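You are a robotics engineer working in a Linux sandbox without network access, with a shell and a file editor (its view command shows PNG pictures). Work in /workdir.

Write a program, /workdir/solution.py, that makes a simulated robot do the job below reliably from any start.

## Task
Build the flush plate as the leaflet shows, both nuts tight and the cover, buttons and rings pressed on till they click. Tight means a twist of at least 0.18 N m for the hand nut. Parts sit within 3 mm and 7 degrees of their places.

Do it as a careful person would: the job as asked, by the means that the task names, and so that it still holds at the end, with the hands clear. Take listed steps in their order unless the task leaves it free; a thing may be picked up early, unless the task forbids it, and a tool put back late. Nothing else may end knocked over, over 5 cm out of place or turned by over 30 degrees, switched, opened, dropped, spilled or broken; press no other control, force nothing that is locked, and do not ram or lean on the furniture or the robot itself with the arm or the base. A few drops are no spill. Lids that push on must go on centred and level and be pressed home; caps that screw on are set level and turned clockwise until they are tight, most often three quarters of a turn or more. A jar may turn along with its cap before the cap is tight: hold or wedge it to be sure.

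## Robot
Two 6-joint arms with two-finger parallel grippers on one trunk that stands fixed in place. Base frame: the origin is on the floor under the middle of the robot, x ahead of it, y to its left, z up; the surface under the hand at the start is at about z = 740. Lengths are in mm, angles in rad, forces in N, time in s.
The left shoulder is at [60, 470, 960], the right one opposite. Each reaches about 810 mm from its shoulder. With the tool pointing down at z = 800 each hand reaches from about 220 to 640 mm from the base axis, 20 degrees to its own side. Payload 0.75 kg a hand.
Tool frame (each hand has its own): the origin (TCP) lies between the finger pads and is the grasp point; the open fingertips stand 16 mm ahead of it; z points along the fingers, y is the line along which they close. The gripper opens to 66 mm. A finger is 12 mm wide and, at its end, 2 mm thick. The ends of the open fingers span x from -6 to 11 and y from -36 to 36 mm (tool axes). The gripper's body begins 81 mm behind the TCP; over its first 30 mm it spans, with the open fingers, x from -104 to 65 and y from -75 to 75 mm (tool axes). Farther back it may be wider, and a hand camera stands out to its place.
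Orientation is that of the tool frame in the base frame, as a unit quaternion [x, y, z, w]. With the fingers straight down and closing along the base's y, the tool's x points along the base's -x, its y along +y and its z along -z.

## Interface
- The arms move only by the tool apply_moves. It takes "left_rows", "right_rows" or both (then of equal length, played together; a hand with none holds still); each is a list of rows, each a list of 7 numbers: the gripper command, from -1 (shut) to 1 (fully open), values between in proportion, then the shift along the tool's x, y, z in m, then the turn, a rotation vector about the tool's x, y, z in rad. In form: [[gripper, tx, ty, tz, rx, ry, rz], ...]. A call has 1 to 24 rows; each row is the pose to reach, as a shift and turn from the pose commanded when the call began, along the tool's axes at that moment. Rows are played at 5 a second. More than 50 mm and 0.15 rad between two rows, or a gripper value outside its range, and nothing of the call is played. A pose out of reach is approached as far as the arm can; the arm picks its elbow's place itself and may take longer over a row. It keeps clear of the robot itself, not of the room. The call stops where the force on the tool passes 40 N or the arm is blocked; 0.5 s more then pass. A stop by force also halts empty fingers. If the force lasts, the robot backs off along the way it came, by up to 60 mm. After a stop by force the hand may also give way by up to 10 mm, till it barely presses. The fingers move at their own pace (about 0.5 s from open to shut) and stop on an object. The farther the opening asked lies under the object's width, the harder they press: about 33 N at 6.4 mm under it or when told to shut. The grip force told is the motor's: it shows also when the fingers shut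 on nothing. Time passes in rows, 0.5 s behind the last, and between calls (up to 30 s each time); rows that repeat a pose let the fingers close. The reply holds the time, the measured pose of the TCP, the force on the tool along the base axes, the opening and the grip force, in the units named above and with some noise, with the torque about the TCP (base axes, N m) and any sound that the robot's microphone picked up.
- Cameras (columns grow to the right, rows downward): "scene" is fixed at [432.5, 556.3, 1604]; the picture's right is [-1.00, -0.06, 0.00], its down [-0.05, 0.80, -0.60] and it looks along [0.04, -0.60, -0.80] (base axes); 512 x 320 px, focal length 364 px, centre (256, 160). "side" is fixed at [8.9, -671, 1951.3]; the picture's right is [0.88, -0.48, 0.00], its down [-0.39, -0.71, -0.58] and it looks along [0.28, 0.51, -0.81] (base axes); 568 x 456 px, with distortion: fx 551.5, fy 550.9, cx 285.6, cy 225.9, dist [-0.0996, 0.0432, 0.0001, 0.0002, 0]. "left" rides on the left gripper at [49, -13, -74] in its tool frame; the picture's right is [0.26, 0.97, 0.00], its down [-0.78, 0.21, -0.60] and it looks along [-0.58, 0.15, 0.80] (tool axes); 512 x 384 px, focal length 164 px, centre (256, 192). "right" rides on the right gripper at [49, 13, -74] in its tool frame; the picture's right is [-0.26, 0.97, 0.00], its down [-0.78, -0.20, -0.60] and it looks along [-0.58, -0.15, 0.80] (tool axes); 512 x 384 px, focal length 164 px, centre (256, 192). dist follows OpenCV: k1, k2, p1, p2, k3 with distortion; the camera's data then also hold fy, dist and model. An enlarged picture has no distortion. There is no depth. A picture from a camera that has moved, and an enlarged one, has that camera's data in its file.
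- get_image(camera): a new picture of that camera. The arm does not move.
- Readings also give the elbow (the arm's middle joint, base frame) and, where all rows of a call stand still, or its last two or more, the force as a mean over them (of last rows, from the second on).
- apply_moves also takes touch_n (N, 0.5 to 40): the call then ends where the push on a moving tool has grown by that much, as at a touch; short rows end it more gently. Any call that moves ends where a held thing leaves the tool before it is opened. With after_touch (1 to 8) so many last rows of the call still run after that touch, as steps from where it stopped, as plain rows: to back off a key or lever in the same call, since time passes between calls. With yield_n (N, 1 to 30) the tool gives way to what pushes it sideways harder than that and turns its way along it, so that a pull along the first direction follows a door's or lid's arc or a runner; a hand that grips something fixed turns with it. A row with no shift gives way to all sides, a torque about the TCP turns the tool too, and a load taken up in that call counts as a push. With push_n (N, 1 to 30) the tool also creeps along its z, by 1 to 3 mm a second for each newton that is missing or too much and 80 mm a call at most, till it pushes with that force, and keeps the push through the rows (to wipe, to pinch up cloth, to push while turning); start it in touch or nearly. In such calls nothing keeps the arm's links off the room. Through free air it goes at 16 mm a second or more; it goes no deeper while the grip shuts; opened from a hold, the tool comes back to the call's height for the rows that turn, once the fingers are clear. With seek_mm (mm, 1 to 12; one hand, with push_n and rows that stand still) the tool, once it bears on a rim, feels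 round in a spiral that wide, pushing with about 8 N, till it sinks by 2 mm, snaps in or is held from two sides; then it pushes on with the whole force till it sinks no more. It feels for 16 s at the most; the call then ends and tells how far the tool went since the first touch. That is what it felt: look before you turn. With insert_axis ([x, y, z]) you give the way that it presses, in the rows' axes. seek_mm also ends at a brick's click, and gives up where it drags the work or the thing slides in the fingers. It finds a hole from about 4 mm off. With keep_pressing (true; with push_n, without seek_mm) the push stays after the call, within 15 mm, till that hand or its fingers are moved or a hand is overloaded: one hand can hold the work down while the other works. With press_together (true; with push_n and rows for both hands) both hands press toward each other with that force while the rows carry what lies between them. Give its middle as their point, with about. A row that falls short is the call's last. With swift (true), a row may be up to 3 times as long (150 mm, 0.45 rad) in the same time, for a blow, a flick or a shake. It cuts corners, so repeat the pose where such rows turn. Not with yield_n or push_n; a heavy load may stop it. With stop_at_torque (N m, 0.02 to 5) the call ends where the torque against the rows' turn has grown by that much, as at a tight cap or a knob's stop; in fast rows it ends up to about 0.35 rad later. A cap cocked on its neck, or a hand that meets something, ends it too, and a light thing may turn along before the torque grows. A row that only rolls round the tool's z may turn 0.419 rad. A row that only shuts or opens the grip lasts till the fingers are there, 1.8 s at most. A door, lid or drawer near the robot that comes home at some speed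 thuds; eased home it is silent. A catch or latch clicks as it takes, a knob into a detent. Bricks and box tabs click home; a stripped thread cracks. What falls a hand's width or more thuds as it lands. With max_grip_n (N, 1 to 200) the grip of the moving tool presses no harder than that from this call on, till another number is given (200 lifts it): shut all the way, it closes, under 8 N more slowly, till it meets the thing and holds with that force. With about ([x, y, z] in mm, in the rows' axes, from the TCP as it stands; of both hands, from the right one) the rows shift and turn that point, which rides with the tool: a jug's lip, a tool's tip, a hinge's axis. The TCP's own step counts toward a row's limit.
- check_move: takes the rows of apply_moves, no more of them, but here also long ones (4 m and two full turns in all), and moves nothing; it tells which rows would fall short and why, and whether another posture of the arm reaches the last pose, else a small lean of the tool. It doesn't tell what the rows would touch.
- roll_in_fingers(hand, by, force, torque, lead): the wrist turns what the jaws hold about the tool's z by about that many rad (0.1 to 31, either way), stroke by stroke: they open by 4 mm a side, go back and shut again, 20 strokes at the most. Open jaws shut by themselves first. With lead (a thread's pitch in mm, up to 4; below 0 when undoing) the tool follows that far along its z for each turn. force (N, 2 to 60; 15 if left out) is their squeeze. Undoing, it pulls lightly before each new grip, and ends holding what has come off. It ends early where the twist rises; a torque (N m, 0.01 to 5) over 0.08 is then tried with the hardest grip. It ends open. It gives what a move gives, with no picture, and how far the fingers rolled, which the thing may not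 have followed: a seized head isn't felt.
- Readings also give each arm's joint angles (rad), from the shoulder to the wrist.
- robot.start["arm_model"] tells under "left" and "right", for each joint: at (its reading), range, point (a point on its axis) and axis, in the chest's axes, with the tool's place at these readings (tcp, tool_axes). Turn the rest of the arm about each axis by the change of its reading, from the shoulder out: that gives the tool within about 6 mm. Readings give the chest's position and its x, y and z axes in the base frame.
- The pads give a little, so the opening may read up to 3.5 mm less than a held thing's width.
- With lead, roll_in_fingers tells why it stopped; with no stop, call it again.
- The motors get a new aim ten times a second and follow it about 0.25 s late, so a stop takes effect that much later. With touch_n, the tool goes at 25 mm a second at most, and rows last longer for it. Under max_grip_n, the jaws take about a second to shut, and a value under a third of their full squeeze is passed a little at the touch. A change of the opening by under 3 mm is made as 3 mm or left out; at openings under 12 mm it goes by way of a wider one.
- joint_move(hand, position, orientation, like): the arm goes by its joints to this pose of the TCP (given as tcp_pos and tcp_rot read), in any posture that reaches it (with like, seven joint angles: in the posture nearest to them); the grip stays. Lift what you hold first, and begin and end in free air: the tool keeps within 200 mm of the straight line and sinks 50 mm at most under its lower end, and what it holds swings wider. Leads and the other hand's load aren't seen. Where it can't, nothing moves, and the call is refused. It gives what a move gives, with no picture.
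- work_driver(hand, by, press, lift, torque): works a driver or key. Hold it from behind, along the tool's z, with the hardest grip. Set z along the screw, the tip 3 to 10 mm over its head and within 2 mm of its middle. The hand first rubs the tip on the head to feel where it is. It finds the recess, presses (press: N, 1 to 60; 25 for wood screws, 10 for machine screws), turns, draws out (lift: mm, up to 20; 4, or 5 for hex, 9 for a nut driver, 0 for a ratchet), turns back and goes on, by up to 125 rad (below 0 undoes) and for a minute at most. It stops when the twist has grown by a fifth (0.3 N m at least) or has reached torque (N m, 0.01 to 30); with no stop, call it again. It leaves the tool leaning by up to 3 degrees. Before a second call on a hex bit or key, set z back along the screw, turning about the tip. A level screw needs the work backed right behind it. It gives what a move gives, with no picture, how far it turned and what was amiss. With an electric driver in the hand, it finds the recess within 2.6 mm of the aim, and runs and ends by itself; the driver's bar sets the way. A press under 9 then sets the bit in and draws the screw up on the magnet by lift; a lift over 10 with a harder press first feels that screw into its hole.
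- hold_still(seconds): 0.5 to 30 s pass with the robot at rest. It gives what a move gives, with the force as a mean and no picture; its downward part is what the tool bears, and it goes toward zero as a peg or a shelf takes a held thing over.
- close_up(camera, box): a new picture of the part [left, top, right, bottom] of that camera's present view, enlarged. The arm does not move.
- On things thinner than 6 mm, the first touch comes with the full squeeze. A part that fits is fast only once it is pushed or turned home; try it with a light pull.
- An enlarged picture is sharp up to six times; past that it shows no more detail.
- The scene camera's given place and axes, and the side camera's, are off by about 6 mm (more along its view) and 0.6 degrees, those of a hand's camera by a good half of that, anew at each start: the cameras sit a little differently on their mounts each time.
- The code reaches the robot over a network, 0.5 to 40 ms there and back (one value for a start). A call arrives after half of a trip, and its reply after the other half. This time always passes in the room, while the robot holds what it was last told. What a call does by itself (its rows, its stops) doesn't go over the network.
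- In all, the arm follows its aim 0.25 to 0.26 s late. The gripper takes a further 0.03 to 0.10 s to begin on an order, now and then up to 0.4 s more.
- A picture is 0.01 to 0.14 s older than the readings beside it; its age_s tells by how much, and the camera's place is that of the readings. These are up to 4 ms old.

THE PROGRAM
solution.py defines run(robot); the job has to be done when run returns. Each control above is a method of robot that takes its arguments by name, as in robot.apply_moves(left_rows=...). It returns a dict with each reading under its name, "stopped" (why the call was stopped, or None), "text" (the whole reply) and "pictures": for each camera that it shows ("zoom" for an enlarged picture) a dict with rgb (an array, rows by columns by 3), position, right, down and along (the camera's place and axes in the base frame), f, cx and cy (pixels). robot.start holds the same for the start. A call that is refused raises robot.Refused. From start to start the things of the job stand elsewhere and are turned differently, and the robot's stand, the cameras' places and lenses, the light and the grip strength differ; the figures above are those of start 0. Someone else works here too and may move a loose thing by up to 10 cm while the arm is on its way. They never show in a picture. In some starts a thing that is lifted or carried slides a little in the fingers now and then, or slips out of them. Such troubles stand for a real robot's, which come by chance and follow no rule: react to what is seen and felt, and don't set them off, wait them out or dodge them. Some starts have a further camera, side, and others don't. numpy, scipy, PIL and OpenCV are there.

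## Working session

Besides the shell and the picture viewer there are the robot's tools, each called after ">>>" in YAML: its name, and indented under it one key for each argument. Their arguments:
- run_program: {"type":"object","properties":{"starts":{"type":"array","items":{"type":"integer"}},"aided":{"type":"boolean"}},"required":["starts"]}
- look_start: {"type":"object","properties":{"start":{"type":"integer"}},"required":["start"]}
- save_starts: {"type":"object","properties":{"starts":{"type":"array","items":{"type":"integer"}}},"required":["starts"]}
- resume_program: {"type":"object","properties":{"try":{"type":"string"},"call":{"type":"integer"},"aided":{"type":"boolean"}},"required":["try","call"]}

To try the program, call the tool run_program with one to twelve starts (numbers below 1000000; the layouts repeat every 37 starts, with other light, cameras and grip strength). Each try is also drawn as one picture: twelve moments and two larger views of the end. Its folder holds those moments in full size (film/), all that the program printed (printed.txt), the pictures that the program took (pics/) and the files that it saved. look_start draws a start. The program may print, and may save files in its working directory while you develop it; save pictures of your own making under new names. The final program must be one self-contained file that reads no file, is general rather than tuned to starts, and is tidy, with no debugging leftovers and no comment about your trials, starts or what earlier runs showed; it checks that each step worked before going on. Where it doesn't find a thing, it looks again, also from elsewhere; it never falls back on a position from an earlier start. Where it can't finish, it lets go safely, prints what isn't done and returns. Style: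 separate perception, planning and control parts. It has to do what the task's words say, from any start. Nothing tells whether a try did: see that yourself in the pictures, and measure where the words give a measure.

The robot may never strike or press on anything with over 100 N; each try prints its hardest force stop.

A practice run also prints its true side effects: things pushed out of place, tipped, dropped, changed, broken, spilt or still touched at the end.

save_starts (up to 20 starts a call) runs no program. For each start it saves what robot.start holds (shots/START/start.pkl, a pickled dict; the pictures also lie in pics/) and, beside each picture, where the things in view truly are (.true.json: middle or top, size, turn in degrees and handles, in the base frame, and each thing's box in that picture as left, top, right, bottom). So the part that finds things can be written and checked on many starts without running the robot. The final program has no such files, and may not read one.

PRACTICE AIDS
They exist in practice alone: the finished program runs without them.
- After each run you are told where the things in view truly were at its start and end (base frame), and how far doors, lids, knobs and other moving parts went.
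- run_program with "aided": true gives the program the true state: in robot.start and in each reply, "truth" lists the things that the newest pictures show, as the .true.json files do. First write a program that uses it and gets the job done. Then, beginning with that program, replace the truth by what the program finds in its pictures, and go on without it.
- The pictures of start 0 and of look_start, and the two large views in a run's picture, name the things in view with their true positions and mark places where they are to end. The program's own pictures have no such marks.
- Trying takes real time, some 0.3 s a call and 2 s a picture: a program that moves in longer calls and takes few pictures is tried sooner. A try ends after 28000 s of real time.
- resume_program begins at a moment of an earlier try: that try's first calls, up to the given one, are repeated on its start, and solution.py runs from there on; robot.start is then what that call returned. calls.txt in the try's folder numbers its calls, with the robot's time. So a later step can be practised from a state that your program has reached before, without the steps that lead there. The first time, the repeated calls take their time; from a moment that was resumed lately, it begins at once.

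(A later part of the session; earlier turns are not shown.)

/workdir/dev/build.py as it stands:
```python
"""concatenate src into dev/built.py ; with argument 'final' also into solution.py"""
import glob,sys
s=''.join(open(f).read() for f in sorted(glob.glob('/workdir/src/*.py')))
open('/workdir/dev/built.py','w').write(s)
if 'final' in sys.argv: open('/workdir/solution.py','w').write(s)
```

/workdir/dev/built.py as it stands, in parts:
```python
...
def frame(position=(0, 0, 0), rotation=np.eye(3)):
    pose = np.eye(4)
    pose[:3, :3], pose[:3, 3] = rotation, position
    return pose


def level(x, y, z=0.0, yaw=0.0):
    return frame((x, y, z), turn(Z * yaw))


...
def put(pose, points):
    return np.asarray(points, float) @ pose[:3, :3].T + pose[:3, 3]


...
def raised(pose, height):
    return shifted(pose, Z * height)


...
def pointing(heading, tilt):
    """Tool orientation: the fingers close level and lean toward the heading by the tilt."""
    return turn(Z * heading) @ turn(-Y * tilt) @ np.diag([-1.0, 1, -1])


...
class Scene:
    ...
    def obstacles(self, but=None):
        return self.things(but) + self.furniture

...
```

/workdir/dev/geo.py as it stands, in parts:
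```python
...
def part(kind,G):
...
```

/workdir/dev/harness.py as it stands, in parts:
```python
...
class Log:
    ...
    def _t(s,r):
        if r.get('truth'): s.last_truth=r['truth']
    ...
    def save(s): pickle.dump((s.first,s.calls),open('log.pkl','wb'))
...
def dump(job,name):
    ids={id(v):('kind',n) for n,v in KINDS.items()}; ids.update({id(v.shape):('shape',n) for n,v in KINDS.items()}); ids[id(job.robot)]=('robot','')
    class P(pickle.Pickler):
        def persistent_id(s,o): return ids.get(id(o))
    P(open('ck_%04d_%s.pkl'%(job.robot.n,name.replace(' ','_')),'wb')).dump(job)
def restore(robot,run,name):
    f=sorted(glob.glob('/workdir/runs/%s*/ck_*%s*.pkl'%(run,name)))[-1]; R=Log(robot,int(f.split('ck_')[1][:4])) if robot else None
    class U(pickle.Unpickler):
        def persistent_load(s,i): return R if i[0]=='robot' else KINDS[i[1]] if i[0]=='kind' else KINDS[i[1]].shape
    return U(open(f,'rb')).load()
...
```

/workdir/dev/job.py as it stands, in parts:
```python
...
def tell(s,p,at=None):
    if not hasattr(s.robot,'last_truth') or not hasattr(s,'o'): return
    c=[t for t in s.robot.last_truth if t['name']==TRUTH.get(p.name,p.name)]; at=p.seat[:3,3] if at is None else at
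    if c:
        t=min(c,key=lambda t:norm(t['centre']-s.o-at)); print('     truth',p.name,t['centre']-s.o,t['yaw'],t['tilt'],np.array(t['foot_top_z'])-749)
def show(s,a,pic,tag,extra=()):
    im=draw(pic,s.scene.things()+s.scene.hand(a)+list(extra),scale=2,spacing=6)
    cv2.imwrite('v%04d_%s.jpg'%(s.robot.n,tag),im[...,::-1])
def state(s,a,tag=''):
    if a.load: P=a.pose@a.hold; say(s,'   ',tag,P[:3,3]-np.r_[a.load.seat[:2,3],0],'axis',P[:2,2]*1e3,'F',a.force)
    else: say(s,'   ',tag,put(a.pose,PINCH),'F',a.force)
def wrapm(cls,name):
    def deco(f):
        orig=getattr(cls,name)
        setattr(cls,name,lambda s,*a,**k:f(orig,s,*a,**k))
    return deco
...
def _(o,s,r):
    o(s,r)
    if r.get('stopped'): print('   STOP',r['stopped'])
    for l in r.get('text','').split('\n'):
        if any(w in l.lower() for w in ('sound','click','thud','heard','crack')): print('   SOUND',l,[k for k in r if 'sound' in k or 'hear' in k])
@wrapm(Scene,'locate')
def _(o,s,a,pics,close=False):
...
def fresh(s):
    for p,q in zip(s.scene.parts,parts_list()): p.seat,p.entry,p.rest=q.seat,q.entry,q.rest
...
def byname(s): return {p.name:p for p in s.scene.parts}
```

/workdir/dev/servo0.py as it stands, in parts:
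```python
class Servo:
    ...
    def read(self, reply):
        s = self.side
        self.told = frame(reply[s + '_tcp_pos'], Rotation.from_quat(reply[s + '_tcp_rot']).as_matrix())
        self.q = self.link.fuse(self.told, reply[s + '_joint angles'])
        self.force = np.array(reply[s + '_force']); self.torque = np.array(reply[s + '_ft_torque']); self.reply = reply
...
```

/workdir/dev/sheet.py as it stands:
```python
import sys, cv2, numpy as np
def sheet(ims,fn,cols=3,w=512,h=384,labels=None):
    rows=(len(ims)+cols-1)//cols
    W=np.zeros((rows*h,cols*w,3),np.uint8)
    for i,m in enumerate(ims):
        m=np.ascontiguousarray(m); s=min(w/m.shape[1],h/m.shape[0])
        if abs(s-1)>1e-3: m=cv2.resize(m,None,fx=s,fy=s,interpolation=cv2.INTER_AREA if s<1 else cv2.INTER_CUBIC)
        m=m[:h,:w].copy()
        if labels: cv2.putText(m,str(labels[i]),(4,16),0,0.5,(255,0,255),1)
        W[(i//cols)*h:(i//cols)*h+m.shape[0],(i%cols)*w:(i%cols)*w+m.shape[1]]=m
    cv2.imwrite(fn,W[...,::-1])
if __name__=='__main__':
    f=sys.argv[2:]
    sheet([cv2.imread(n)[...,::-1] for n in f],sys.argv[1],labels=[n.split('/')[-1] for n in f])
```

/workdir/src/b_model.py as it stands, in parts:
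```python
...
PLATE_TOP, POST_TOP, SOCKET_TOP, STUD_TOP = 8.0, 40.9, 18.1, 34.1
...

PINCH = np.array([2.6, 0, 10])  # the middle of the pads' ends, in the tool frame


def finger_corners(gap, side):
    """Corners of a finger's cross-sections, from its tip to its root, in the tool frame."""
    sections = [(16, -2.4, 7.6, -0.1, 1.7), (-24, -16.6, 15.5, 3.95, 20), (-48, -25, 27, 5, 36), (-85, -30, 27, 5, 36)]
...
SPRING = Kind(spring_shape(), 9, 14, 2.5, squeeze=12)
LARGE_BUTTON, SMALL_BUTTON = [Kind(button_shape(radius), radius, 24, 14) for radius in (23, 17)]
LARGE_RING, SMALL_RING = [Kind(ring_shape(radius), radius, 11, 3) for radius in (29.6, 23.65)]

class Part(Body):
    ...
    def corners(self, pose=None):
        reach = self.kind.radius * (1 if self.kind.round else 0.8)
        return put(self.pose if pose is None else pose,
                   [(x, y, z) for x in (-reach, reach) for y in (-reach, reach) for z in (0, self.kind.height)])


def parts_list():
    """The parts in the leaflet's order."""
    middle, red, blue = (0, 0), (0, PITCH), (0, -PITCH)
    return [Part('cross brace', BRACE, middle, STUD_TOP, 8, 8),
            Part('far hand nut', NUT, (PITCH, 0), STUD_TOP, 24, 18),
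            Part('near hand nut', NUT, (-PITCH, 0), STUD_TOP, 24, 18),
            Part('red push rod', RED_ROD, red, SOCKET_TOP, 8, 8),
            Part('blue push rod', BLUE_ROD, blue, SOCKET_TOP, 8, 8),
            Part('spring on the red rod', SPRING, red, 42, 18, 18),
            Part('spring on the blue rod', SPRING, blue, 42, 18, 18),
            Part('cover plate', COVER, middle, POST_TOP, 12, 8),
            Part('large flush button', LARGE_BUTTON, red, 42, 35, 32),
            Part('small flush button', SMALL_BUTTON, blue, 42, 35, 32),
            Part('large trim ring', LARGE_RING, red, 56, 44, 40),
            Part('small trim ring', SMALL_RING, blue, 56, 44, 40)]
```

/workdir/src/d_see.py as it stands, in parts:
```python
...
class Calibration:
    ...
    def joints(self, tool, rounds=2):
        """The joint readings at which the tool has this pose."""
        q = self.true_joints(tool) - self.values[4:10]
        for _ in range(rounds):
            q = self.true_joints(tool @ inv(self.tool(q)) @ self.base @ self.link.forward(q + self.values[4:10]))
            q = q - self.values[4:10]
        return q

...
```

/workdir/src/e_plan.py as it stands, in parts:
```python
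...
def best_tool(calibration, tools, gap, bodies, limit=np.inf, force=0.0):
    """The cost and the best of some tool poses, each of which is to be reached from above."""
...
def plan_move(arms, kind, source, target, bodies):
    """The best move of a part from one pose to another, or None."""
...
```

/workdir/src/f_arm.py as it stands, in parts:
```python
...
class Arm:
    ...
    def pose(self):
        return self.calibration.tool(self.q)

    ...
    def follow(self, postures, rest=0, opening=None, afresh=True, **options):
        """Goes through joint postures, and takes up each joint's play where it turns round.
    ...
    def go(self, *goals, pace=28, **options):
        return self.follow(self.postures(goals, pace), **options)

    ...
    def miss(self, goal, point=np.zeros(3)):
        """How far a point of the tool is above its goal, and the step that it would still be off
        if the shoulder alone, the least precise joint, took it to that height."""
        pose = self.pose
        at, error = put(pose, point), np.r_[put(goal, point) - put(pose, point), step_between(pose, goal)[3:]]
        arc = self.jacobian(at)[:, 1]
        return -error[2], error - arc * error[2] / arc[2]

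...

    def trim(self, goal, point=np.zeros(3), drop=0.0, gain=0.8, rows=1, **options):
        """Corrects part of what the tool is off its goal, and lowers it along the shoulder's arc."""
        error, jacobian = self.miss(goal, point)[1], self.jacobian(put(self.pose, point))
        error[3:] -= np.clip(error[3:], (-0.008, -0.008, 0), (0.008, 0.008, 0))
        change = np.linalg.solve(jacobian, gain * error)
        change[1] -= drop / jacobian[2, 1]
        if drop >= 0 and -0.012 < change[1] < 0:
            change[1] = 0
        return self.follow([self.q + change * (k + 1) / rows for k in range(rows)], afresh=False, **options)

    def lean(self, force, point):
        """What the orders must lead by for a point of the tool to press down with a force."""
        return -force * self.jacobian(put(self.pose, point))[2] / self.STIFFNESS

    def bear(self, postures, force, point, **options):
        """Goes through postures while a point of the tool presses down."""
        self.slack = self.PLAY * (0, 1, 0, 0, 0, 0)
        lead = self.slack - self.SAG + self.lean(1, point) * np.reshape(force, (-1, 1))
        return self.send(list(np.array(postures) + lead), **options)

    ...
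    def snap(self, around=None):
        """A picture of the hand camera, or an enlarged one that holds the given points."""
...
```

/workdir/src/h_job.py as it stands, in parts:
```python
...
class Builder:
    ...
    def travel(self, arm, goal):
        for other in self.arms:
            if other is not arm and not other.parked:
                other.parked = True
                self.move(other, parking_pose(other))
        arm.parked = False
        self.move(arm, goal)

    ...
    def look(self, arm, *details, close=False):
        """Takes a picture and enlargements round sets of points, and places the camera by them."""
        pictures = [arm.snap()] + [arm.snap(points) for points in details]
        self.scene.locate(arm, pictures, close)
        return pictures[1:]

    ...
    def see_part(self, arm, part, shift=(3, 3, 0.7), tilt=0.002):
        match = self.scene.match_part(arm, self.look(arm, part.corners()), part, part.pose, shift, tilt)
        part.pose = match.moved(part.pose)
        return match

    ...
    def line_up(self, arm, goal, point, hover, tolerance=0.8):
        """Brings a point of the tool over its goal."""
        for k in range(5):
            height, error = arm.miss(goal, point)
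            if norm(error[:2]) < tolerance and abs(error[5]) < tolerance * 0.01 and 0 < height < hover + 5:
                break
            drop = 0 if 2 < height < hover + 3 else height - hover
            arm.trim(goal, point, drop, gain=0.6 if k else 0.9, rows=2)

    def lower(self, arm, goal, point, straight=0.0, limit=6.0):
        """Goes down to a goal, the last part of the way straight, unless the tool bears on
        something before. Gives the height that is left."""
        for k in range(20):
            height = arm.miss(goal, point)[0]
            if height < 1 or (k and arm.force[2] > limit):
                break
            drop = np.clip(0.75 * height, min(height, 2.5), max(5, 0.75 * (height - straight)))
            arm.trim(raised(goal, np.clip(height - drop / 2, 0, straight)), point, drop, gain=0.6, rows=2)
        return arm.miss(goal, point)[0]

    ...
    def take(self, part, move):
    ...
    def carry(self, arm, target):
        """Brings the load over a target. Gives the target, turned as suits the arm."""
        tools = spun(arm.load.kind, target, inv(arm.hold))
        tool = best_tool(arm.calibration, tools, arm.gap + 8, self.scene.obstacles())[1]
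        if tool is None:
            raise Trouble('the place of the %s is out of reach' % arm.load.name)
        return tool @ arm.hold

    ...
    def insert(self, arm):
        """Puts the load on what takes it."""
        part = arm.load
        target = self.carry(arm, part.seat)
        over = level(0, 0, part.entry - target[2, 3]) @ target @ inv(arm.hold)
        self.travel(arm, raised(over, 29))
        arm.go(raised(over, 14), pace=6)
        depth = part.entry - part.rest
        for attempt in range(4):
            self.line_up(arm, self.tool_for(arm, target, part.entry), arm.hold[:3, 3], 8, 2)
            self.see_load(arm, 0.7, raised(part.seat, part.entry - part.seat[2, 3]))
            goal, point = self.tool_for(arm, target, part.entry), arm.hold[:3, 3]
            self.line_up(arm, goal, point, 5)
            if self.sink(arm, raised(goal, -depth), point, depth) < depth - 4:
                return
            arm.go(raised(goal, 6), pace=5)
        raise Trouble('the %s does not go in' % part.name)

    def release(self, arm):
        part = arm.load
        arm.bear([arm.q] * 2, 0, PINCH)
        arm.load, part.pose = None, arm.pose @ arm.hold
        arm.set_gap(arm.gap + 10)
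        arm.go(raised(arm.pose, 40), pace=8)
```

```bash
cd /workdir/runs/026_start6; head -75 printed.txt; ls *.pkl; python ../../dev/sheet.py /tmp/a.jpg $(ls v*.jpg | tail -12)
```

```text
      locate left [ -3.09 -10.04  -3.3   28.53 -20.2   12.98] share 0.75 n 334
      locate right [ -4.38  -4.33   0.65  24.     1.01 -44.47] share 0.79 n 281
      locate right [-2.11  2.22 -0.49 -1.58 -2.76 -3.21] share 0.73 n 397
[13] TAKE cross brace left tilt 15 w 26 cost 1.4
      locate left [ 1.3  -1.64  3.34 -4.23 -1.91  0.18] share 0.90 n 135
[17]   part cross brace [ 0.1   1.83 -2.39  0.77  0.99 -0.51] share 0.71 n 473 [135.1  241.83   7.61]
[19]     up 1 h 6.1 [-1.4   0.34  0.    3.65 -3.85 -0.66]
[22]     low 3 h -0.4 [  2.39  -1.09   0.    -5.22 -12.     0.76] Fz 3.2
[26]   held [-0.37  0.08  0.2   5.17 -5.13 10.29] share 0.80 n 276 at [133.73 240.33  30.19] axis [4.77 9.03]
[26]   gap 25.1 32.6
[30]     up 1 h 5.2 [  1.68  -0.29   0.   -11.99 -11.68  -2.65]
      locate left [-0.98  2.37 -1.52  1.24 -0.02 -0.08] share 0.78 n 821
[33]   held [-0.01  0.01  0.14  0.5   0.74 -0.48] share 0.71 n 278 at [ 0.32 -3.11 40.9 ] axis [ 6.29 -3.65]
[38]     up 5 h 8.6 [ 0.15 -0.22  0.   -4.56 -5.71 -3.76]
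[45]     low 7 h 0.7 [  0.02  -1.28   0.   -17.33 -11.97   2.35] Fz 4.8
[45]     in [-0.02  1.28  8.72] axis [ 11.95 -17.34] F [-6.5  9.2  4.8]
[50]   part cross brace [  0.38  -0.53  -1.3  -16.82 -11.62   4.46] share 0.76 n 515 [ 0.44 -0.13  7.52]
     truth cross brace [ 0.  0. 13.] -89.0 0 [ 8. 18.]
[50] TAKE red push rod left tilt 10 w 12 cost 0.1
[53]   part red push rod [-0.17 -0.54  0.4   0.25 -0.06 -0.  ] share 0.88 n 190 [-159.17   33.46    0.4 ]
[56]     up 2 h 2.6 [ -0.05  -0.5    0.   -11.25  -5.08  -0.74]
[59]     low 3 h -0.5 [  1.99  -2.19   0.   -24.03 -18.7   -5.82] Fz 3.2
[63]   held [  1.32   0.05   0.07  -7.58 -13.87   0.92] share 0.95 n 171 at [-158.94   33.1    27.76] axis [-16.12  11.67]
[63]   gap 10.5 33.3
[66]     up 1 h 7.0 [ 0.51 -0.25  0.   -9.14 -9.98  0.1 ]
      locate left [ 0.41 -0.32 -0.65 -6.33  2.   -0.55] share 0.66 n 1681
[69]   held [ 0.09 -0.03 -0.08  1.69  1.46 -0.21] share 0.93 n 171 at [ 1.14 40.54 25.94] axis [ 0.55 -4.95]
[69]     up 0 h 7.8 [  0.59  -0.28   0.   -14.41  -9.99   0.  ]
[71]     low 2 h 10.0 [-0.55  0.84  0.    1.11 -6.15 -0.43] Fz 6.4
        rub 1.5 h -0.1 Fz 8.5
        rub 2.2 h -0.1 Fz 6.4
        rub 3.0 h -8.0 Fz -0.3
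[77]     low 3 h 0.7 [ -0.66  -0.49   0.   -10.88  -6.06  -0.31] Fz 3.0
[77]     in [0.66 0.49 8.69] axis [  6.06 -10.88] F [ 1.8 -1.4  3. ]
[82]   part red push rod [-0.3  -0.55  0.65 -1.17 -6.24 -0.  ] share 0.86 n 156 [ 0.01 41.98  8.84]
     truth red push rod [ 0. 41. 25.] 75.0 0 [ 8. 42.]
[82] TAKE blue push rod right tilt 15 w 12 cost 0.2
[87]   part blue push rod [-0.24  0.24  0.78 -0.66  0.68  0.  ] share 0.86 n 191 [-120.24   20.24    0.78]
[93]     up 5 h -1.0 [-0.74  0.    0.   -1.74 -2.44  3.67]
[97]     low 4 h -0.6 [  0.19   1.38   0.    15.89 -10.2   -3.23] Fz 2.4
[101]   held [ -0.65  -0.02  -0.47 -12.68  -3.14   3.15] share 0.94 n 151 at [-119.74   19.84   24.69] axis [14.01 -2.9 ]
[101]   gap 10.5 33.2
[104]     up 1 h 4.3 [ 1.29  1.32  0.   13.55 -9.8  -1.02]
      locate right [ 0.21  0.46 -0.45 -3.86 -1.45 -1.42] share 0.72 n 1662
[107]   held [ 0.04  0.01 -0.03  1.83  1.73 -0.47] share 0.93 n 150 at [ -1.2  -41.99  22.87] axis [7.16 8.28]
[108]     up 1 h 2.7 [ 0.62  0.15  0.    9.98 -9.22  2.19]
[110]     low 2 h 9.0 [-1.45 -1.48  0.    2.76 -3.78  0.04] Fz 12.4
        rub 1.5 h -6.5 Fz 0.1
[113]     low 2 h 0.8 [  0.6    0.66   0.    12.33 -11.58   0.81] Fz 2.2
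[113]     in [-0.6  -0.66  8.78] axis [11.59 12.33] F [-7.1 -8.8  2.2]
[118]   part blue push rod [-0.56 -0.07  0.21 12.09 -0.97 -0.  ] share 0.89 n 154 [ -1.15 -42.71   8.9 ]
     truth blue push rod [ -1. -43.  25.] -24.0 0 [ 8. 42.]
[118] TAKE spring on the red rod left tilt 10 w 18 cost 0.2
[123]   part spring on the red rod [ 0.8   0.28 -0.04  0.21 -0.54 -0.  ] share 0.68 n 214 [-86.2   63.28  -0.04]
[126]     up 2 h 4.1 [ -0.2   -0.14   0.   -10.87  -7.15  -5.16]
[129]     low 3 h -1.0 [  1.32  -2.39   0.   -21.03 -19.63   1.88] Fz 2.8
[133]   held [ -1.26   0.07   2.49  -6.36 -50.04   0.59] share 0.64 n 201 at [-83.19  62.07  25.13] axis [-53.9   14.14]
[133]   gap 17.8 9.6
[136]     up 1 h 7.0 [-0.01  0.37  0.   -6.76 -6.83 -0.88]
      locate left [-0.93 -0.41 -0.36 -1.24 -0.53  2.08] share 0.64 n 1595
[139]   held [ 0.47  0.16  0.37 -6.92 19.3   0.48] share 0.71 n 207 at [ 1.89 40.36 49.21] axis [  6.37 -16.19]
[139]     up 0 h 7.2 [ -0.51   0.24   0.   -24.92 -14.99  -0.  ]
[144]     low 5 h -2.8 [  1.16  -2.02   0.   -12.71 -12.87   1.3 ] Fz 5.8
[144]     in [-1.16  2.02 15.19] axis [ 12.86 -12.72] F [ 5.5 -5.7  5.8]
[149]   part spring on the red rod [  1.41  -1.55   3.23 -23.32 -76.29  -0.  ] share 0.79 n 148 [ 0.39 42.23 18.32]
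     truth spring on the red rod [-1. 41. 25.] -56.0 0 [18. 32.]
[149] TAKE spring on the blue rod left tilt 25 w 18 cost 1.2
      locate left [-2.04 -0.8   3.13 -4.8   1.28 -0.42] share 0.71 n 190
[152]   part spring on the blue rod [ 3.57  0.59 -1.1   0.09  0.01  0.  ] share 0.74 n 209 [-102.43  267.59   -1.1 ]
[154]     up 1 h 2.7 [ 0.55 -0.26  0.    0.7  -8.48 -1.78]
[157]     low 3 h -0.0 [  1.09  -0.79   0.    -6.99 -18.23  -1.28] Fz 3.3
[161]   held [ 1.05  0.03  1.14  5.19 -3.78 -2.41] share 0.80 n 177 at [-102.6   264.15   27.31] axis [-1.61 17.23]
[161]   gap 17.3 9.3
[164]     up 1 h 10.0 [  0.08  -0.84   0.   -11.29  -5.8    1.08]
      locate left [-0.39 -1.06  0.7   9.23 -3.2   1.75] share 0.70 n 1629
ck_0013_begun.pkl
ck_0045_cross_brace_in.pkl
ck_0050_cross_brace_off.pkl
ck_0077_red_push_rod_in.pkl
ck_0082_red_push_rod_off.pkl
ck_0113_blue_push_rod_in.pkl
ck_0118_blue_push_rod_off.pkl
ck_0144_spring_on_the_red_rod_in.pkl
ck_0149_spring_on_the_red_rod_off.pkl
ck_0177_spring_on_the_blue_rod_in.pkl
ck_0182_spring_on_the_blue_rod_off.pkl
ck_0214_cover_plate_in.pkl
ck_0219_cover_plate_off.pkl
log.pkl
```

View /tmp/a.jpg

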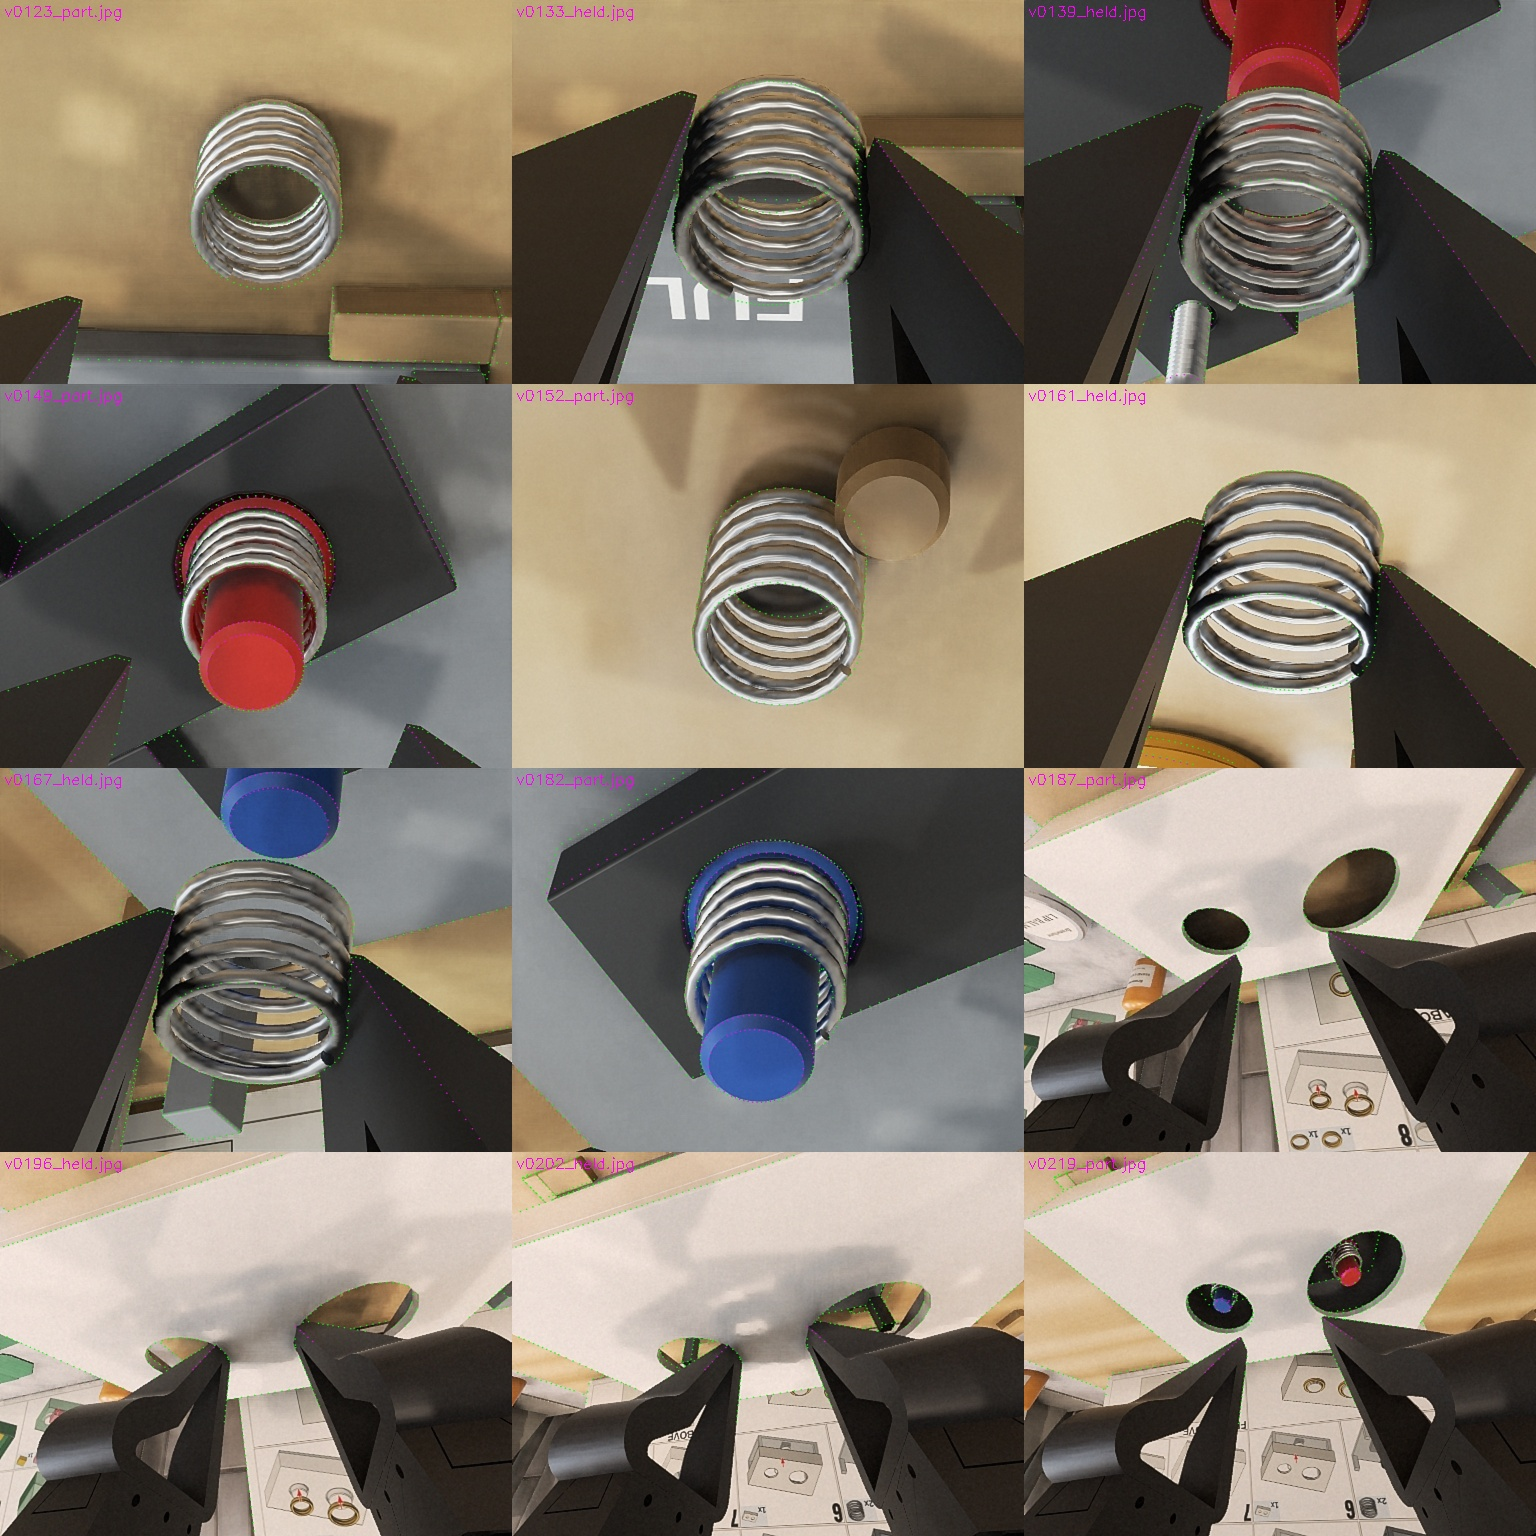

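```bash
cd /workdir; python - <<'E'
s=open('src/f_arm.py').read()
a=s.index("    def trim("); b=s.index("    def lean(")
s=s[:a]+'''    def trim(self, goal, point, drop=0.0, gain=0.8, onward=0.0):
        """Corrects part of what the tool is off its goal, and lowers it along the shoulder's arc.
        The other joints also make up for a goal that sinks onward."""
        error, jacobian = self.miss(goal, point)[1], self.jacobian(put(self.pose, point))
        ahead = self.miss(raised(goal, -onward), point)[1] - error
        error[3:] -= np.clip(error[3:], (-0.008, -0.008, 0), (0.008, 0.008, 0))
        change = np.linalg.solve(jacobian, gain * error + ahead)
        change[1] -= drop / jacobian[2, 1]
        if drop >= 0 and -0.012 < change[1] < 0:
            change[1] = 0
        return self.follow([self.q + change / 2, self.q + change], afresh=False)

'''+s[b:]
open('src/f_arm.py','w').write(s)
s=open('src/h_job.py').read()
s=s.replace("gain=0.6 if k else 0.9, rows=2)","gain=0.6 if k else 0.9)")
s=s.replace('''        for k in range(20):
            height = arm.miss(goal, point)[0]
            if height < 1 or (k and arm.force[2] > limit):
                break
            drop = np.clip(0.75 * height, min(height, 2.5), max(5, 0.75 * (height - straight)))
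            arm.trim(raised(goal, np.clip(height - drop / 2, 0, straight)), point, drop, gain=0.6, rows=2)
''','''        aim = min(straight, arm.miss(goal, point)[0])
        for k in range(20):
            height = arm.miss(goal, point)[0]
            if height < 1 or (k and arm.force[2] > limit):
                break
            drop = np.clip(0.75 * height, min(height, 2.5), max(5, 0.75 * (height - straight)))
            onward = max(0, aim - height + drop) if height < straight - 0.5 else 0
            arm.trim(raised(goal, aim), point, drop, 0.6, onward)
            aim -= onward
''')
open('src/h_job.py','w').write(s)
s=open('src/b_model.py').read()
s=s.replace("in the tool frame\n\n\ndef finger_corners","in the tool frame\nTIP = np.array([7.6, 0, 16])  # the edge of the fingertips that is lowest when the tool leans\n\n\ndef finger_corners")
open('src/b_model.py','w').write(s)
E
cat >> src/e_plan.py <<'E'


def plan_press(arms, spot, gap, bodies):
    """The arm and the tool's pose with which the fingertips best press down on a spot."""
    best = np.inf, None, None
    for arm in arms:
        for tilt in np.radians(np.arange(5, 51, 5)):
            rotations = [pointing(heading, tilt) for heading in np.arange(24) * np.pi / 12]
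            tools = [frame(spot + 3 * Z - rotation @ TIP, rotation) for rotation in rotations]
            cost, tool = best_tool(arm.calibration, tools, gap, bodies, force=30)
            if cost + 4 * tilt ** 2 < best[0]:
                best = cost + 4 * tilt ** 2, arm, raised(tool, -3)
    return best[1:]
E
cat > solution.py <<'E'
import sys; sys.path.insert(0,'/workdir/dev')
from job import *
def run(robot):
    s=restore(robot,'026','cover_plate_off'); s.robot._t(robot.start)
    try: main(s)
    finally: s.robot.save()
def press(s,p,gap):
    spot=np.r_[p.seat[:2,3],p.pose[2,3]+p.kind.height]
    a,tool=plan_press(s.arms,spot,gap,s.scene.obstacles()); a.opening=gap
    print('press',a.side,np.degrees(np.arccos(-tool[2,2])))
    s.travel(a,raised(tool,25)); s.look(a,p.corners(),close=True); a.go(raised(tool,8),pace=6)
    s.line_up(a,tool,TIP,5); s.lower(a,raised(tool,-4),TIP,4,limit=5); state(s,a,'touch')
    q=a.q.copy(); last=4
    for f in (8,12,16,20,24,28,32):
        ok=a.bear([q]*3,[(last+f)/2,f,f],TIP); last=f; state(s,a,'press %d'%f)
        if f==12: print(a.reply['text'])
        if not ok or 'click' in a.reply['text']: print(a.reply['text'],list(a.reply)); break
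    a.bear([q]*3,[last/2,0,0],TIP); state(s,a,'eased'); a.go(raised(a.pose,30),pace=8)
    s.see_part(a,p,(2,2,3),.05); tell(s,p)
def main(s):
    P=byname(s); p=P['cover plate']; press(s,p,0); p.seated=True; p.pose=level(0,0,round(p.pose[2,3])); dump(s,'cover')
    for p in s.scene.parts[8:9]:
        m=plan_move(s.arms,p.kind,p.pose,p.seat,s.scene.obstacles(p)); a=m.arm
        s.take(p,m); dump(s,p.name+' held'); s.insert(a); state(s,a,'in'); dump(s,p.name+' in')
        s.release(a); s.see_part(a,p,(2,2,3),.05); tell(s,p)
        press(s,p,0); p.seated=True; dump(s,p.name+' done')
E
python dev/build.py
```

```text
(no output)
```

>>> resume_program:
  try: "026_start6"
  call: 219
  aided: true

```text
start 6: the program crashed; ended at 300 s after 21 calls; force stops 0; side effects: none; picture: runs/027_start6/film.png
truly, at the start (base frame, mm): cross brace middle [607.0, 255.0, 764.0], turned -90.0 degrees; red push rod middle [313.0, 49.0, 766.0], turned 58.0 degrees; return spring middle [385.0, 78.0, 756.0], turned -31.0 degrees; blue push rod middle [352.0, 35.0, 766.0], turned -9.0 degrees; return spring middle [366.0, 282.0, 756.0], turned -24.0 degrees; hand nut middle [517.0, 270.0, 757.0], turned -91.0 degrees; large flush button middle [344.0, -87.0, 761.0], turned -8.0 degrees; hand nut middle [476.0, 256.0, 757.0], turned 4.0 degrees; small flush button middle [320.0, -193.0, 761.0], turned -84.0 degrees; cover plate middle [496.0, -219.0, 767.0], turned -90.0 degrees; large trim ring middle [332.0, 143.0, 754.0], turned 99.0 degrees; small trim ring middle [326.0, -306.0, 754.0], turned 118.0 degrees; back plate middle [472.0, 15.0, 769.0], turned -90.0 degrees; flush plate board middle [502.0, 5.0, 749.0], turned -90.0 degrees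; flush plate leaflet middle [634.0, -55.0, 897.0], turned -90.0 degrees; guest soap middle [385.0, -380.0, 751.0], turned -90.0 degrees
truly, at the end (base frame, mm): cross brace middle [471.0, 15.0, 762.0], turned -89.0 degrees; red push rod middle [471.0, 57.0, 774.0], turned 74.0 degrees; return spring middle [471.0, 57.0, 774.0], turned -56.0 degrees; blue push rod middle [471.0, -27.0, 774.0], turned -29.0 degrees; return spring middle [471.0, -27.0, 774.0], turned 27.0 degrees; hand nut middle [517.0, 270.0, 757.0], turned -91.0 degrees; large flush button middle [344.0, -87.0, 761.0], turned -8.0 degrees; hand nut middle [476.0, 256.0, 757.0], turned 4.0 degrees; small flush button middle [320.0, -193.0, 761.0], turned -84.0 degrees; cover plate middle [471.0, 15.0, 777.0], turned -90.0 degrees; large trim ring middle [332.0, 143.0, 754.0], turned 99.0 degrees; small trim ring middle [326.0, -306.0, 754.0], turned 118.0 degrees; back plate middle [471.0, 15.0, 769.0], turned -90.0 degrees; flush plate board middle [502.0, 5.0, 749.0], turned -90.0 degrees; flush plate leaflet middle [633.0, -55.0, 897.0], turned -90.0 degrees; guest soap middle [385.0, -380.0, 751.0], turned -90.0 degrees
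truly, parts that move: green guest tray left front ear turns from 90 (shut) to 0 (open) degrees: -0 at the start, -0 to -0 on the way, -0 at the end; green guest tray left inner wall turns from 90 (shut) to 0 (open) degrees: -0 at the start, -0 to -0 on the way, -0 at the end
press left 19.999999999999993
      locate left [ 0.27  0.05 -0.06  0.58 -0.1  -0.84] share 0.62 n 356
[228]     up 2 h 3.8 [-0.53 -0.31  0.   -7.3  -3.92 -2.2 ]
[229]     low 1 h 3.5 [ -0.01  -0.35   0.   -10.56  -6.7   -0.01] Fz 5.4
[229]     touch [ 1.93 -1.6  54.64] F [-7.4  8.5  5.4]
[230]     press 8 [ 1.91 -1.25 54.46] F [-3.9  4.5 10.1]
[231]     press 12 [ 1.88 -1.02 54.36] F [ 5.4 -5.2 14.1]
clock: 291.6
left_tcp_pos: [473.4, 11.6, 812.9]
left_tcp_rot: [0.379, 0.911, -0.051, 0.154]
left_force: [5.4, -5.2, 14.1]
left_ft_torque: [0.06, 0.06, -0.01]
left_finger_gap: 0.5
left_grip_force: 0.0
left_joint angles: [0.852, 0.892, 0.0, 1.019, -0.056, 0.908, 0.089]
left_elbow: [239.1, 266.2, 1101.9]
right_tcp_pos: [278.5, -376.8, 1007.0]
right_tcp_rot: [-0.174, 0.982, 0.027, 0.067]
right_force: [3.5, 2.2, 0.8]
right_ft_torque: [-0.04, -0.09, 0.01]
right_finger_gap: 45.1
right_grip_force: 0.0
right_joint angles: [0.38, -0.483, 0.0, 2.217, 0.028, 1.267, 0.023]
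right_elbow: [-20.0, -502.0, 1253.1]
left joints allow a turn about the tool's z of: [3.142, -2.967]
chest position: [0.1, 0.0, 960.1]
chest axes: [[1.0, 0.0, 0.0002], [0.0, 1.0, 0.0001], [-0.0002, -0.0001, 1.0]]
[232]     press 16 [ 2.02 -0.86 54.16] F [ 2.9 -1.9 18.2]
[233]     press 20 [ 1.66 -0.23 53.76] F [ 0.3 -0.2 19. ]
   SOUND heard: snap ['heard']
[234]     press 24 [ 1.25 -0.03 53.37] F [ 10.4 -11.4  22.7]
[235]     press 28 [ 1.16  0.4  53.26] F [ 3.8 -2.1 25.6]
[236]     press 32 [ 0.82  1.08 53.37] F [ 4.5 -4.7 31. ]
[237]     eased [ 2.08 -0.82 53.66] F [-6.8  8.6  1.1]
[240]   part cover plate [ 0.32  0.87 -1.44 -4.92 -1.95 -7.13] share 0.91 n 386 [-0.01  0.63  9.4 ]
     truth cover plate [-1.  0. 28.] -90.0 0 [ 9. 46.]
Traceback (most recent call last):
  File "solution.py", line 5, in run
    try: main(s)
         ~~~~^^^
  File "solution.py", line 23, in main
    m=plan_move(s.arms,p.kind,p.pose,p.seat,s.scene.obstacles(p)); a=m.arm
                                                                     ^^^^^
AttributeError: 'NoneType' object has no attribute 'arm'
```

```bash
cd /workdir/runs/027*; cat printed.txt | cut -c1-260
```

```text
press left 19.999999999999993
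      locate left [ 0.27  0.05 -0.06  0.58 -0.1  -0.84] share 0.62 n 356
[228]     up 2 h 3.8 [-0.53 -0.31  0.   -7.3  -3.92 -2.2 ]
[229]     low 1 h 3.5 [ -0.01  -0.35   0.   -10.56  -6.7   -0.01] Fz 5.4
[229]     touch [ 1.93 -1.6  54.64] F [-7.4  8.5  5.4]
[230]     press 8 [ 1.91 -1.25 54.46] F [-3.9  4.5 10.1]
[231]     press 12 [ 1.88 -1.02 54.36] F [ 5.4 -5.2 14.1]
clock: 291.6
left_tcp_pos: [473.4, 11.6, 812.9]
left_tcp_rot: [0.379, 0.911, -0.051, 0.154]
left_force: [5.4, -5.2, 14.1]
left_ft_torque: [0.06, 0.06, -0.01]
left_finger_gap: 0.5
left_grip_force: 0.0
left_joint angles: [0.852, 0.892, 0.0, 1.019, -0.056, 0.908, 0.089]
left_elbow: [239.1, 266.2, 1101.9]
right_tcp_pos: [278.5, -376.8, 1007.0]
right_tcp_rot: [-0.174, 0.982, 0.027, 0.067]
right_force: [3.5, 2.2, 0.8]
right_ft_torque: [-0.04, -0.09, 0.01]
right_finger_gap: 45.1
right_grip_force: 0.0
right_joint angles: [0.38, -0.483, 0.0, 2.217, 0.028, 1.267, 0.023]
right_elbow: [-20.0, -502.0, 1253.1]
left joints allow a turn about the tool's z of: [3.142, -2.967]
chest position: [0.1, 0.0, 960.1]
chest axes: [[1.0, 0.0, 0.0002], [0.0, 1.0, 0.0001], [-0.0002, -0.0001, 1.0]]
[232]     press 16 [ 2.02 -0.86 54.16] F [ 2.9 -1.9 18.2]
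[233]     press 20 [ 1.66 -0.23 53.76] F [ 0.3 -0.2 19. ]
   SOUND heard: snap ['heard']
[234]     press 24 [ 1.25 -0.03 53.37] F [ 10.4 -11.4  22.7]
[235]     press 28 [ 1.16  0.4  53.26] F [ 3.8 -2.1 25.6]
[236]     press 32 [ 0.82  1.08 53.37] F [ 4.5 -4.7 31. ]
[237]     eased [ 2.08 -0.82 53.66] F [-6.8  8.6  1.1]
[240]   part cover plate [ 0.32  0.87 -1.44 -4.92 -1.95 -7.13] share 0.91 n 386 [-0.01  0.63  9.4 ]
     truth cover plate [-1.  0. 28.] -90.0 0 [ 9. 46.]
Traceback (most recent call last):
  File "solution.py", line 5, in run
    try: main(s)
         ~~~~^^^
  File "solution.py", line 23, in main
    m=plan_move(s.arms,p.kind,p.pose,p.seat,s.scene.obstacles(p)); a=m.arm
                                                                     ^^^^^
AttributeError: 'NoneType' object has no attribute 'arm'
```

```bash
cd /workdir; python - <<'E'
s=open('src/b_model.py').read()
s=s.replace("radius, 24, 14) for","radius, 24, 16) for").replace("COVER, middle, POST_TOP, 12, 8)","COVER, middle, POST_TOP, 10, 9)")
s=s.replace("red, 42, 35, 32)","red, 42, 34, 33)").replace("blue, 42, 35, 32)","blue, 42, 34, 33)").replace("56, 44, 40)","57, 42, 41)").replace("radius, 11, 3) for","radius, 11, 6) for")
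open('src/b_model.py','w').write(s)
s=open('dev/job.py').read()
a=s.index("    for l in r.get('text'"); b=s.index("@wrapm(Scene,'locate')")
s=s[:a]+"    if r.get('heard'): print('   HEARD',repr(r['heard']))\n"+s[b:]
open('dev/job.py','w').write(s)
s=open('solution.py').read()
s=s.replace("restore(robot,'026','cover_plate_off')","restore(robot,'027','cover'); fresh(s)").replace("        if f==12: print(a.reply['text'])\n","")
s=s.replace("        if not ok or 'click' in a.reply['text']: print(a.reply['text'],list(a.reply)); break","        if not ok or a.reply.get('heard'): break")
s=s.replace("    P=byname(s); p=P['cover plate']; press(s,p,0); p.seated=True; p.pose=level(0,0,round(p.pose[2,3])); dump(s,'cover')\n","")
s=s.replace("parts[8:9]","parts[8:10]").replace("p.pose,p.seat,s.scene","p.pose,raised(p.seat,2),s.scene")
open('solution.py','w').write(s)
s=open('src/h_job.py').read()
s=s.replace("target = self.carry(arm, part.seat)","target = self.carry(arm, raised(part.seat, 2))")
open('src/h_job.py','w').write(s)
E
python dev/build.py; ls runs/027*/*.pkl
```

```text
runs/027_start6/ck_0240_cover.pkl
runs/027_start6/log.pkl
```

>>> resume_program:
  try: "027_start6"
  call: 240
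  aided: true

```text
start 6: the program ran to its end; ended at 396 s after 90 calls; force stops 0; side effects: none; picture: runs/028_start6/film.png
truly, at the start (base frame, mm): cross brace middle [607.0, 255.0, 764.0], turned -90.0 degrees; red push rod middle [313.0, 49.0, 766.0], turned 58.0 degrees; return spring middle [385.0, 78.0, 756.0], turned -31.0 degrees; blue push rod middle [352.0, 35.0, 766.0], turned -9.0 degrees; return spring middle [366.0, 282.0, 756.0], turned -24.0 degrees; hand nut middle [517.0, 270.0, 757.0], turned -91.0 degrees; large flush button middle [344.0, -87.0, 761.0], turned -8.0 degrees; hand nut middle [476.0, 256.0, 757.0], turned 4.0 degrees; small flush button middle [320.0, -193.0, 761.0], turned -84.0 degrees; cover plate middle [496.0, -219.0, 767.0], turned -90.0 degrees; large trim ring middle [332.0, 143.0, 754.0], turned 99.0 degrees; small trim ring middle [326.0, -306.0, 754.0], turned 118.0 degrees; back plate middle [472.0, 15.0, 769.0], turned -90.0 degrees; flush plate board middle [502.0, 5.0, 749.0], turned -90.0 degrees; flush plate leaflet middle [634.0, -55.0, 897.0], turned -90.0 degrees; guest soap middle [385.0, -380.0, 751.0], turned -90.0 degrees
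truly, at the end (base frame, mm): cross brace middle [471.0, 15.0, 762.0], turned -89.0 degrees; red push rod middle [471.0, 57.0, 774.0], turned 75.0 degrees; return spring middle [471.0, 57.0, 774.0], turned -57.0 degrees; blue push rod middle [471.0, -27.0, 774.0], turned -26.0 degrees; return spring middle [471.0, -27.0, 774.0], turned 28.0 degrees; hand nut middle [517.0, 270.0, 757.0], turned -91.0 degrees; large flush button middle [471.0, 57.0, 793.0], turned 8.0 degrees; hand nut middle [476.0, 256.0, 757.0], turned 4.0 degrees; small flush button middle [471.0, -27.0, 793.0], turned -83.0 degrees; cover plate middle [471.0, 15.0, 777.0], turned -90.0 degrees; large trim ring middle [332.0, 143.0, 754.0], turned 99.0 degrees; small trim ring middle [326.0, -306.0, 754.0], turned 118.0 degrees; back plate middle [471.0, 15.0, 769.0], turned -90.0 degrees; flush plate board middle [502.0, 5.0, 749.0], turned -90.0 degrees; flush plate leaflet middle [633.0, -55.0, 897.0], turned -90.0 degrees; lip balm tin middle [468.0, -380.0, 750.0], turned -90.0 degrees
truly, parts that move: green guest tray left front ear turns from 90 (shut) to 0 (open) degrees: -0 at the start, -0 to -0 on the way, -0 at the end; green guest tray left inner wall turns from 90 (shut) to 0 (open) degrees: -0 at the start, -0 to -0 on the way, -0 at the end
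]
[269]   part large flush button [  1.54  -1.86  -1.11  -9.06 -15.05   0.  ] share 0.87 n 335 [-0.1  41.94 33.27]
     truth large flush button [-1. 42. 45.] 8.0 0 [33. 57.]
press left 10.000000000000012
      locate left [ 0.03  0.1   0.13  1.67 -0.92 -1.17] share 0.76 n 649
[277]     up 4 h 2.9 [ 0.61 -0.25  0.   -8.67 -2.84  1.94]
[279]     low 2 h 3.5 [-2.17  1.91  0.    3.03  5.83  2.69] Fz 6.5
[279]     touch [ 4.87 37.36 63.57] F [-0.7 -0.5  6.5]
   HEARD 'snap'
[280]     press 8 [ 4.61 37.9  62.96] F [-5.2  4.9 12.5]
[281]     eased [ 5.35 36.73 63.39] F [-9.6  9.2  1.6]
[284]   part large flush button [ 0.09  0.11 -1.38  4.15 -1.27  0.  ] share 0.89 n 364 [-0.01 42.04 31.89]
     truth large flush button [-1. 42. 44.] 8.0 0 [32. 56.]
[284] TAKE small flush button right tilt 15 w 34 cost 0.2
[289]   part small flush button [ 0.24  0.61 -0.04  0.09 -0.29 -0.  ] share 0.77 n 284 [-151.76 -207.39   -0.04]
[291]     up 1 h 3.9 [ 0.29 -0.18  0.    3.83 -5.43  1.9 ]
[293]     low 2 h 0.9 [ 0.4   0.46  0.    8.37 -9.65  1.21] Fz 3.0
[297]   held [-0.76 -0.09  0.37  0.89  0.22 -0.24] share 0.87 n 307 at [-149.92 -205.91   29.42] axis [-7.83 -6.09]
[297]   gap 32.4 33.6
[300]     up 1 h 7.6 [ 0.02  0.89  0.   13.32 -3.97 -4.95]
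      locate right [-0.62 -0.22 -0.68  2.05  0.47  0.93] share 0.81 n 855
[303]   held [ 0.03 -0.01 -0.01  0.29  1.55 -0.07] share 0.88 n 310 at [  1.24 -41.37  50.12] axis [-2.07  5.88]
[306]     up 3 h 1.3 [-0.23 -0.24  0.    6.01 -5.03 -0.35]
[308]     low 2 h 5.8 [ 0.09 -0.23  0.    6.32 -4.94 -0.74] Fz 6.9
        rub 1.5 h -6.9 Fz 2.8
[309]     low 0 h -1.1 [ 1.04  1.61  0.   11.7  -9.81 -1.29] Fz 2.8
[309]     in [-1.04 -1.61 32.93] axis [ 9.8  11.71] F [0.5 0.6 2.8]
[314]   part small flush button [ 0.94  1.8  -0.66 15.33 -9.36 -0.  ] share 0.80 n 284 [ -0.04 -41.94  33.06]
     truth small flush button [ -1. -42.  45.] -83.0 0 [33. 57.]
press right 14.999999999999996
      locate right [-0.31 -0.01  0.05  0.95  0.77  0.06] share 0.76 n 537
[323]     up 5 h 4.9 [-0.    0.46  0.    9.92 -3.38 -2.4 ]
[325]     low 2 h 4.6 [-0.12 -1.47  0.    3.29 -4.37  0.22] Fz 5.5
[325]     touch [  2.47 -38.19  64.77] F [-8.  -9.2  5.5]
   HEARD 'snap'
[326]     press 8 [  1.19 -39.72  63.76] F [-1.8 -3.2 10.2]
[327]     eased [  1.89 -39.31  64.26] F [-6.6 -6.8  2.3]
[330]   part small flush button [ 0.31  0.28 -1.4  -1.07 -0.14  0.  ] share 0.79 n 286 [  0.27 -41.66  31.67]
     truth small flush button [ -1. -42.  44.] -83.0 0 [32. 56.]
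```

```bash
cd /workdir; head -22 runs/028*/printed.txt; python - <<'E'
s=open('src/b_model.py').read()
s=s.replace("42, 34, 33)","42, 33, 32)").replace("57, 42, 41)","56, 43, 41)").replace("radius, 11, 6) for","radius, 11, 4.5) for")
open('src/b_model.py','w').write(s)
E
cat > solution.py <<'E'
import sys; sys.path.insert(0,'/workdir/dev')
from job import *
def run(robot):
    s=restore(robot,'028','small_flush_button_done'); fresh(s); s.robot._t(robot.start)
    try: main(s)
    finally: s.robot.save()
def press(s,p,gap):
    spot=np.r_[p.seat[:2,3],p.pose[2,3]+p.kind.height]
    a,tool=plan_press(s.arms,spot,gap,s.scene.obstacles()); a.opening=gap
    print('press',a.side,np.degrees(np.arccos(-tool[2,2])))
    s.travel(a,raised(tool,25)); s.look(a,p.corners(),close=True); a.go(raised(tool,8),pace=6)
    s.line_up(a,tool,TIP,4,1.2); show(s,a,a.snap(p.corners()),'pre')
    q=a.calibration.joints(tool); last=0
    for f in (4,8,12,16,20,24,28,32):
        ok=a.bear([q]*3,[(last+f)/2,f,f],TIP); last=f; state(s,a,'press %d'%f)
        if not ok or a.reply.get('heard'): break
    show(s,a,a.snap(p.corners()),'pressed')
    a.bear([q]*3,[last/2,0,0],TIP); state(s,a,'eased'); a.go(raised(a.pose,30),pace=8)
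    s.see_part(a,p,(2,2,3),.05); tell(s,p)
def main(s):
    for p in s.scene.parts[8:10]: p.pose=p.seat
    for p in s.scene.parts[10:]:
        m=plan_move(s.arms,p.kind,p.pose,raised(p.seat,3),s.scene.obstacles(p)); a=m.arm
        s.take(p,m); dump(s,p.name+' held'); s.insert(a); state(s,a,'in'); dump(s,p.name+' in')
        s.release(a); s.see_part(a,p,(2,2,3),.05); tell(s,p)
        press(s,p,2*p.kind.radius-8); p.seated=True; dump(s,p.name+' done')
E
sed -i 's/self.carry(arm, raised(part.seat, 2))/self.carry(arm, raised(part.seat, 3))/' src/h_job.py; python dev/build.py
```

```text
[240] TAKE large flush button left tilt 20 w 46 cost 0.4
[243]   part large flush button [ 0.04 -0.39  0.24 -1.06 -0.37 -0.  ] share 0.90 n 346 [-127.96 -102.39    0.24]
[244]     up 0 h 8.1 [  0.56  -0.86   0.   -13.34  -6.34  -2.64]
[246]     low 2 h -1.8 [  0.02  -1.48   0.   -14.42  -5.79   1.73] Fz 3.4
[250]   held [-0.06  0.14  0.64  2.88 -6.4  -0.98] share 0.86 n 349 at [-126.46 -102.98   22.73] axis [-1.27  2.97]
[250]   gap 44.0 33.1
[253]     up 1 h 5.2 [ 0.46  0.08  0.   -4.53 -8.07 -0.8 ]
      locate left [-0.44  0.82 -0.5  -1.55 -2.21 -3.34] share 0.77 n 972
[256]   held [ 0.01 -0.    0.02 -0.61  1.12  0.21] share 0.85 n 353 at [ 1.22 39.91 47.71] axis [ 2.39 -0.52]
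[261]     up 5 h 1.6 [-0.97  0.15  0.   -8.28 -6.96  0.63]
[263]     low 2 h 6.7 [-2.52  1.8   0.   -3.42  0.77  0.25] Fz 7.0
        rub 1.5 h -6.8 Fz 0.1
[264]     low 0 h -0.0 [  1.46  -1.77   0.    -7.49 -12.91  -3.05] Fz 0.1
[264]     in [-1.46  1.77 33.97] axis [12.92 -7.47] F [-0.4  2.   0.1]
[269]   part large flush button [  1.54  -1.86  -1.11  -9.06 -15.05   0.  ] share 0.87 n 335 [-0.1  41.94 33.27]
     truth large flush button [-1. 42. 45.] 8.0 0 [33. 57.]
press left 10.000000000000012
      locate left [ 0.03  0.1   0.13  1.67 -0.92 -1.17] share 0.76 n 649
[277]     up 4 h 2.9 [ 0.61 -0.25  0.   -8.67 -2.84  1.94]
[279]     low 2 h 3.5 [-2.17  1.91  0.    3.03  5.83  2.69] Fz 6.5
[279]     touch [ 4.87 37.36 63.57] F [-0.7 -0.5  6.5]
   HEARD 'snap'
```

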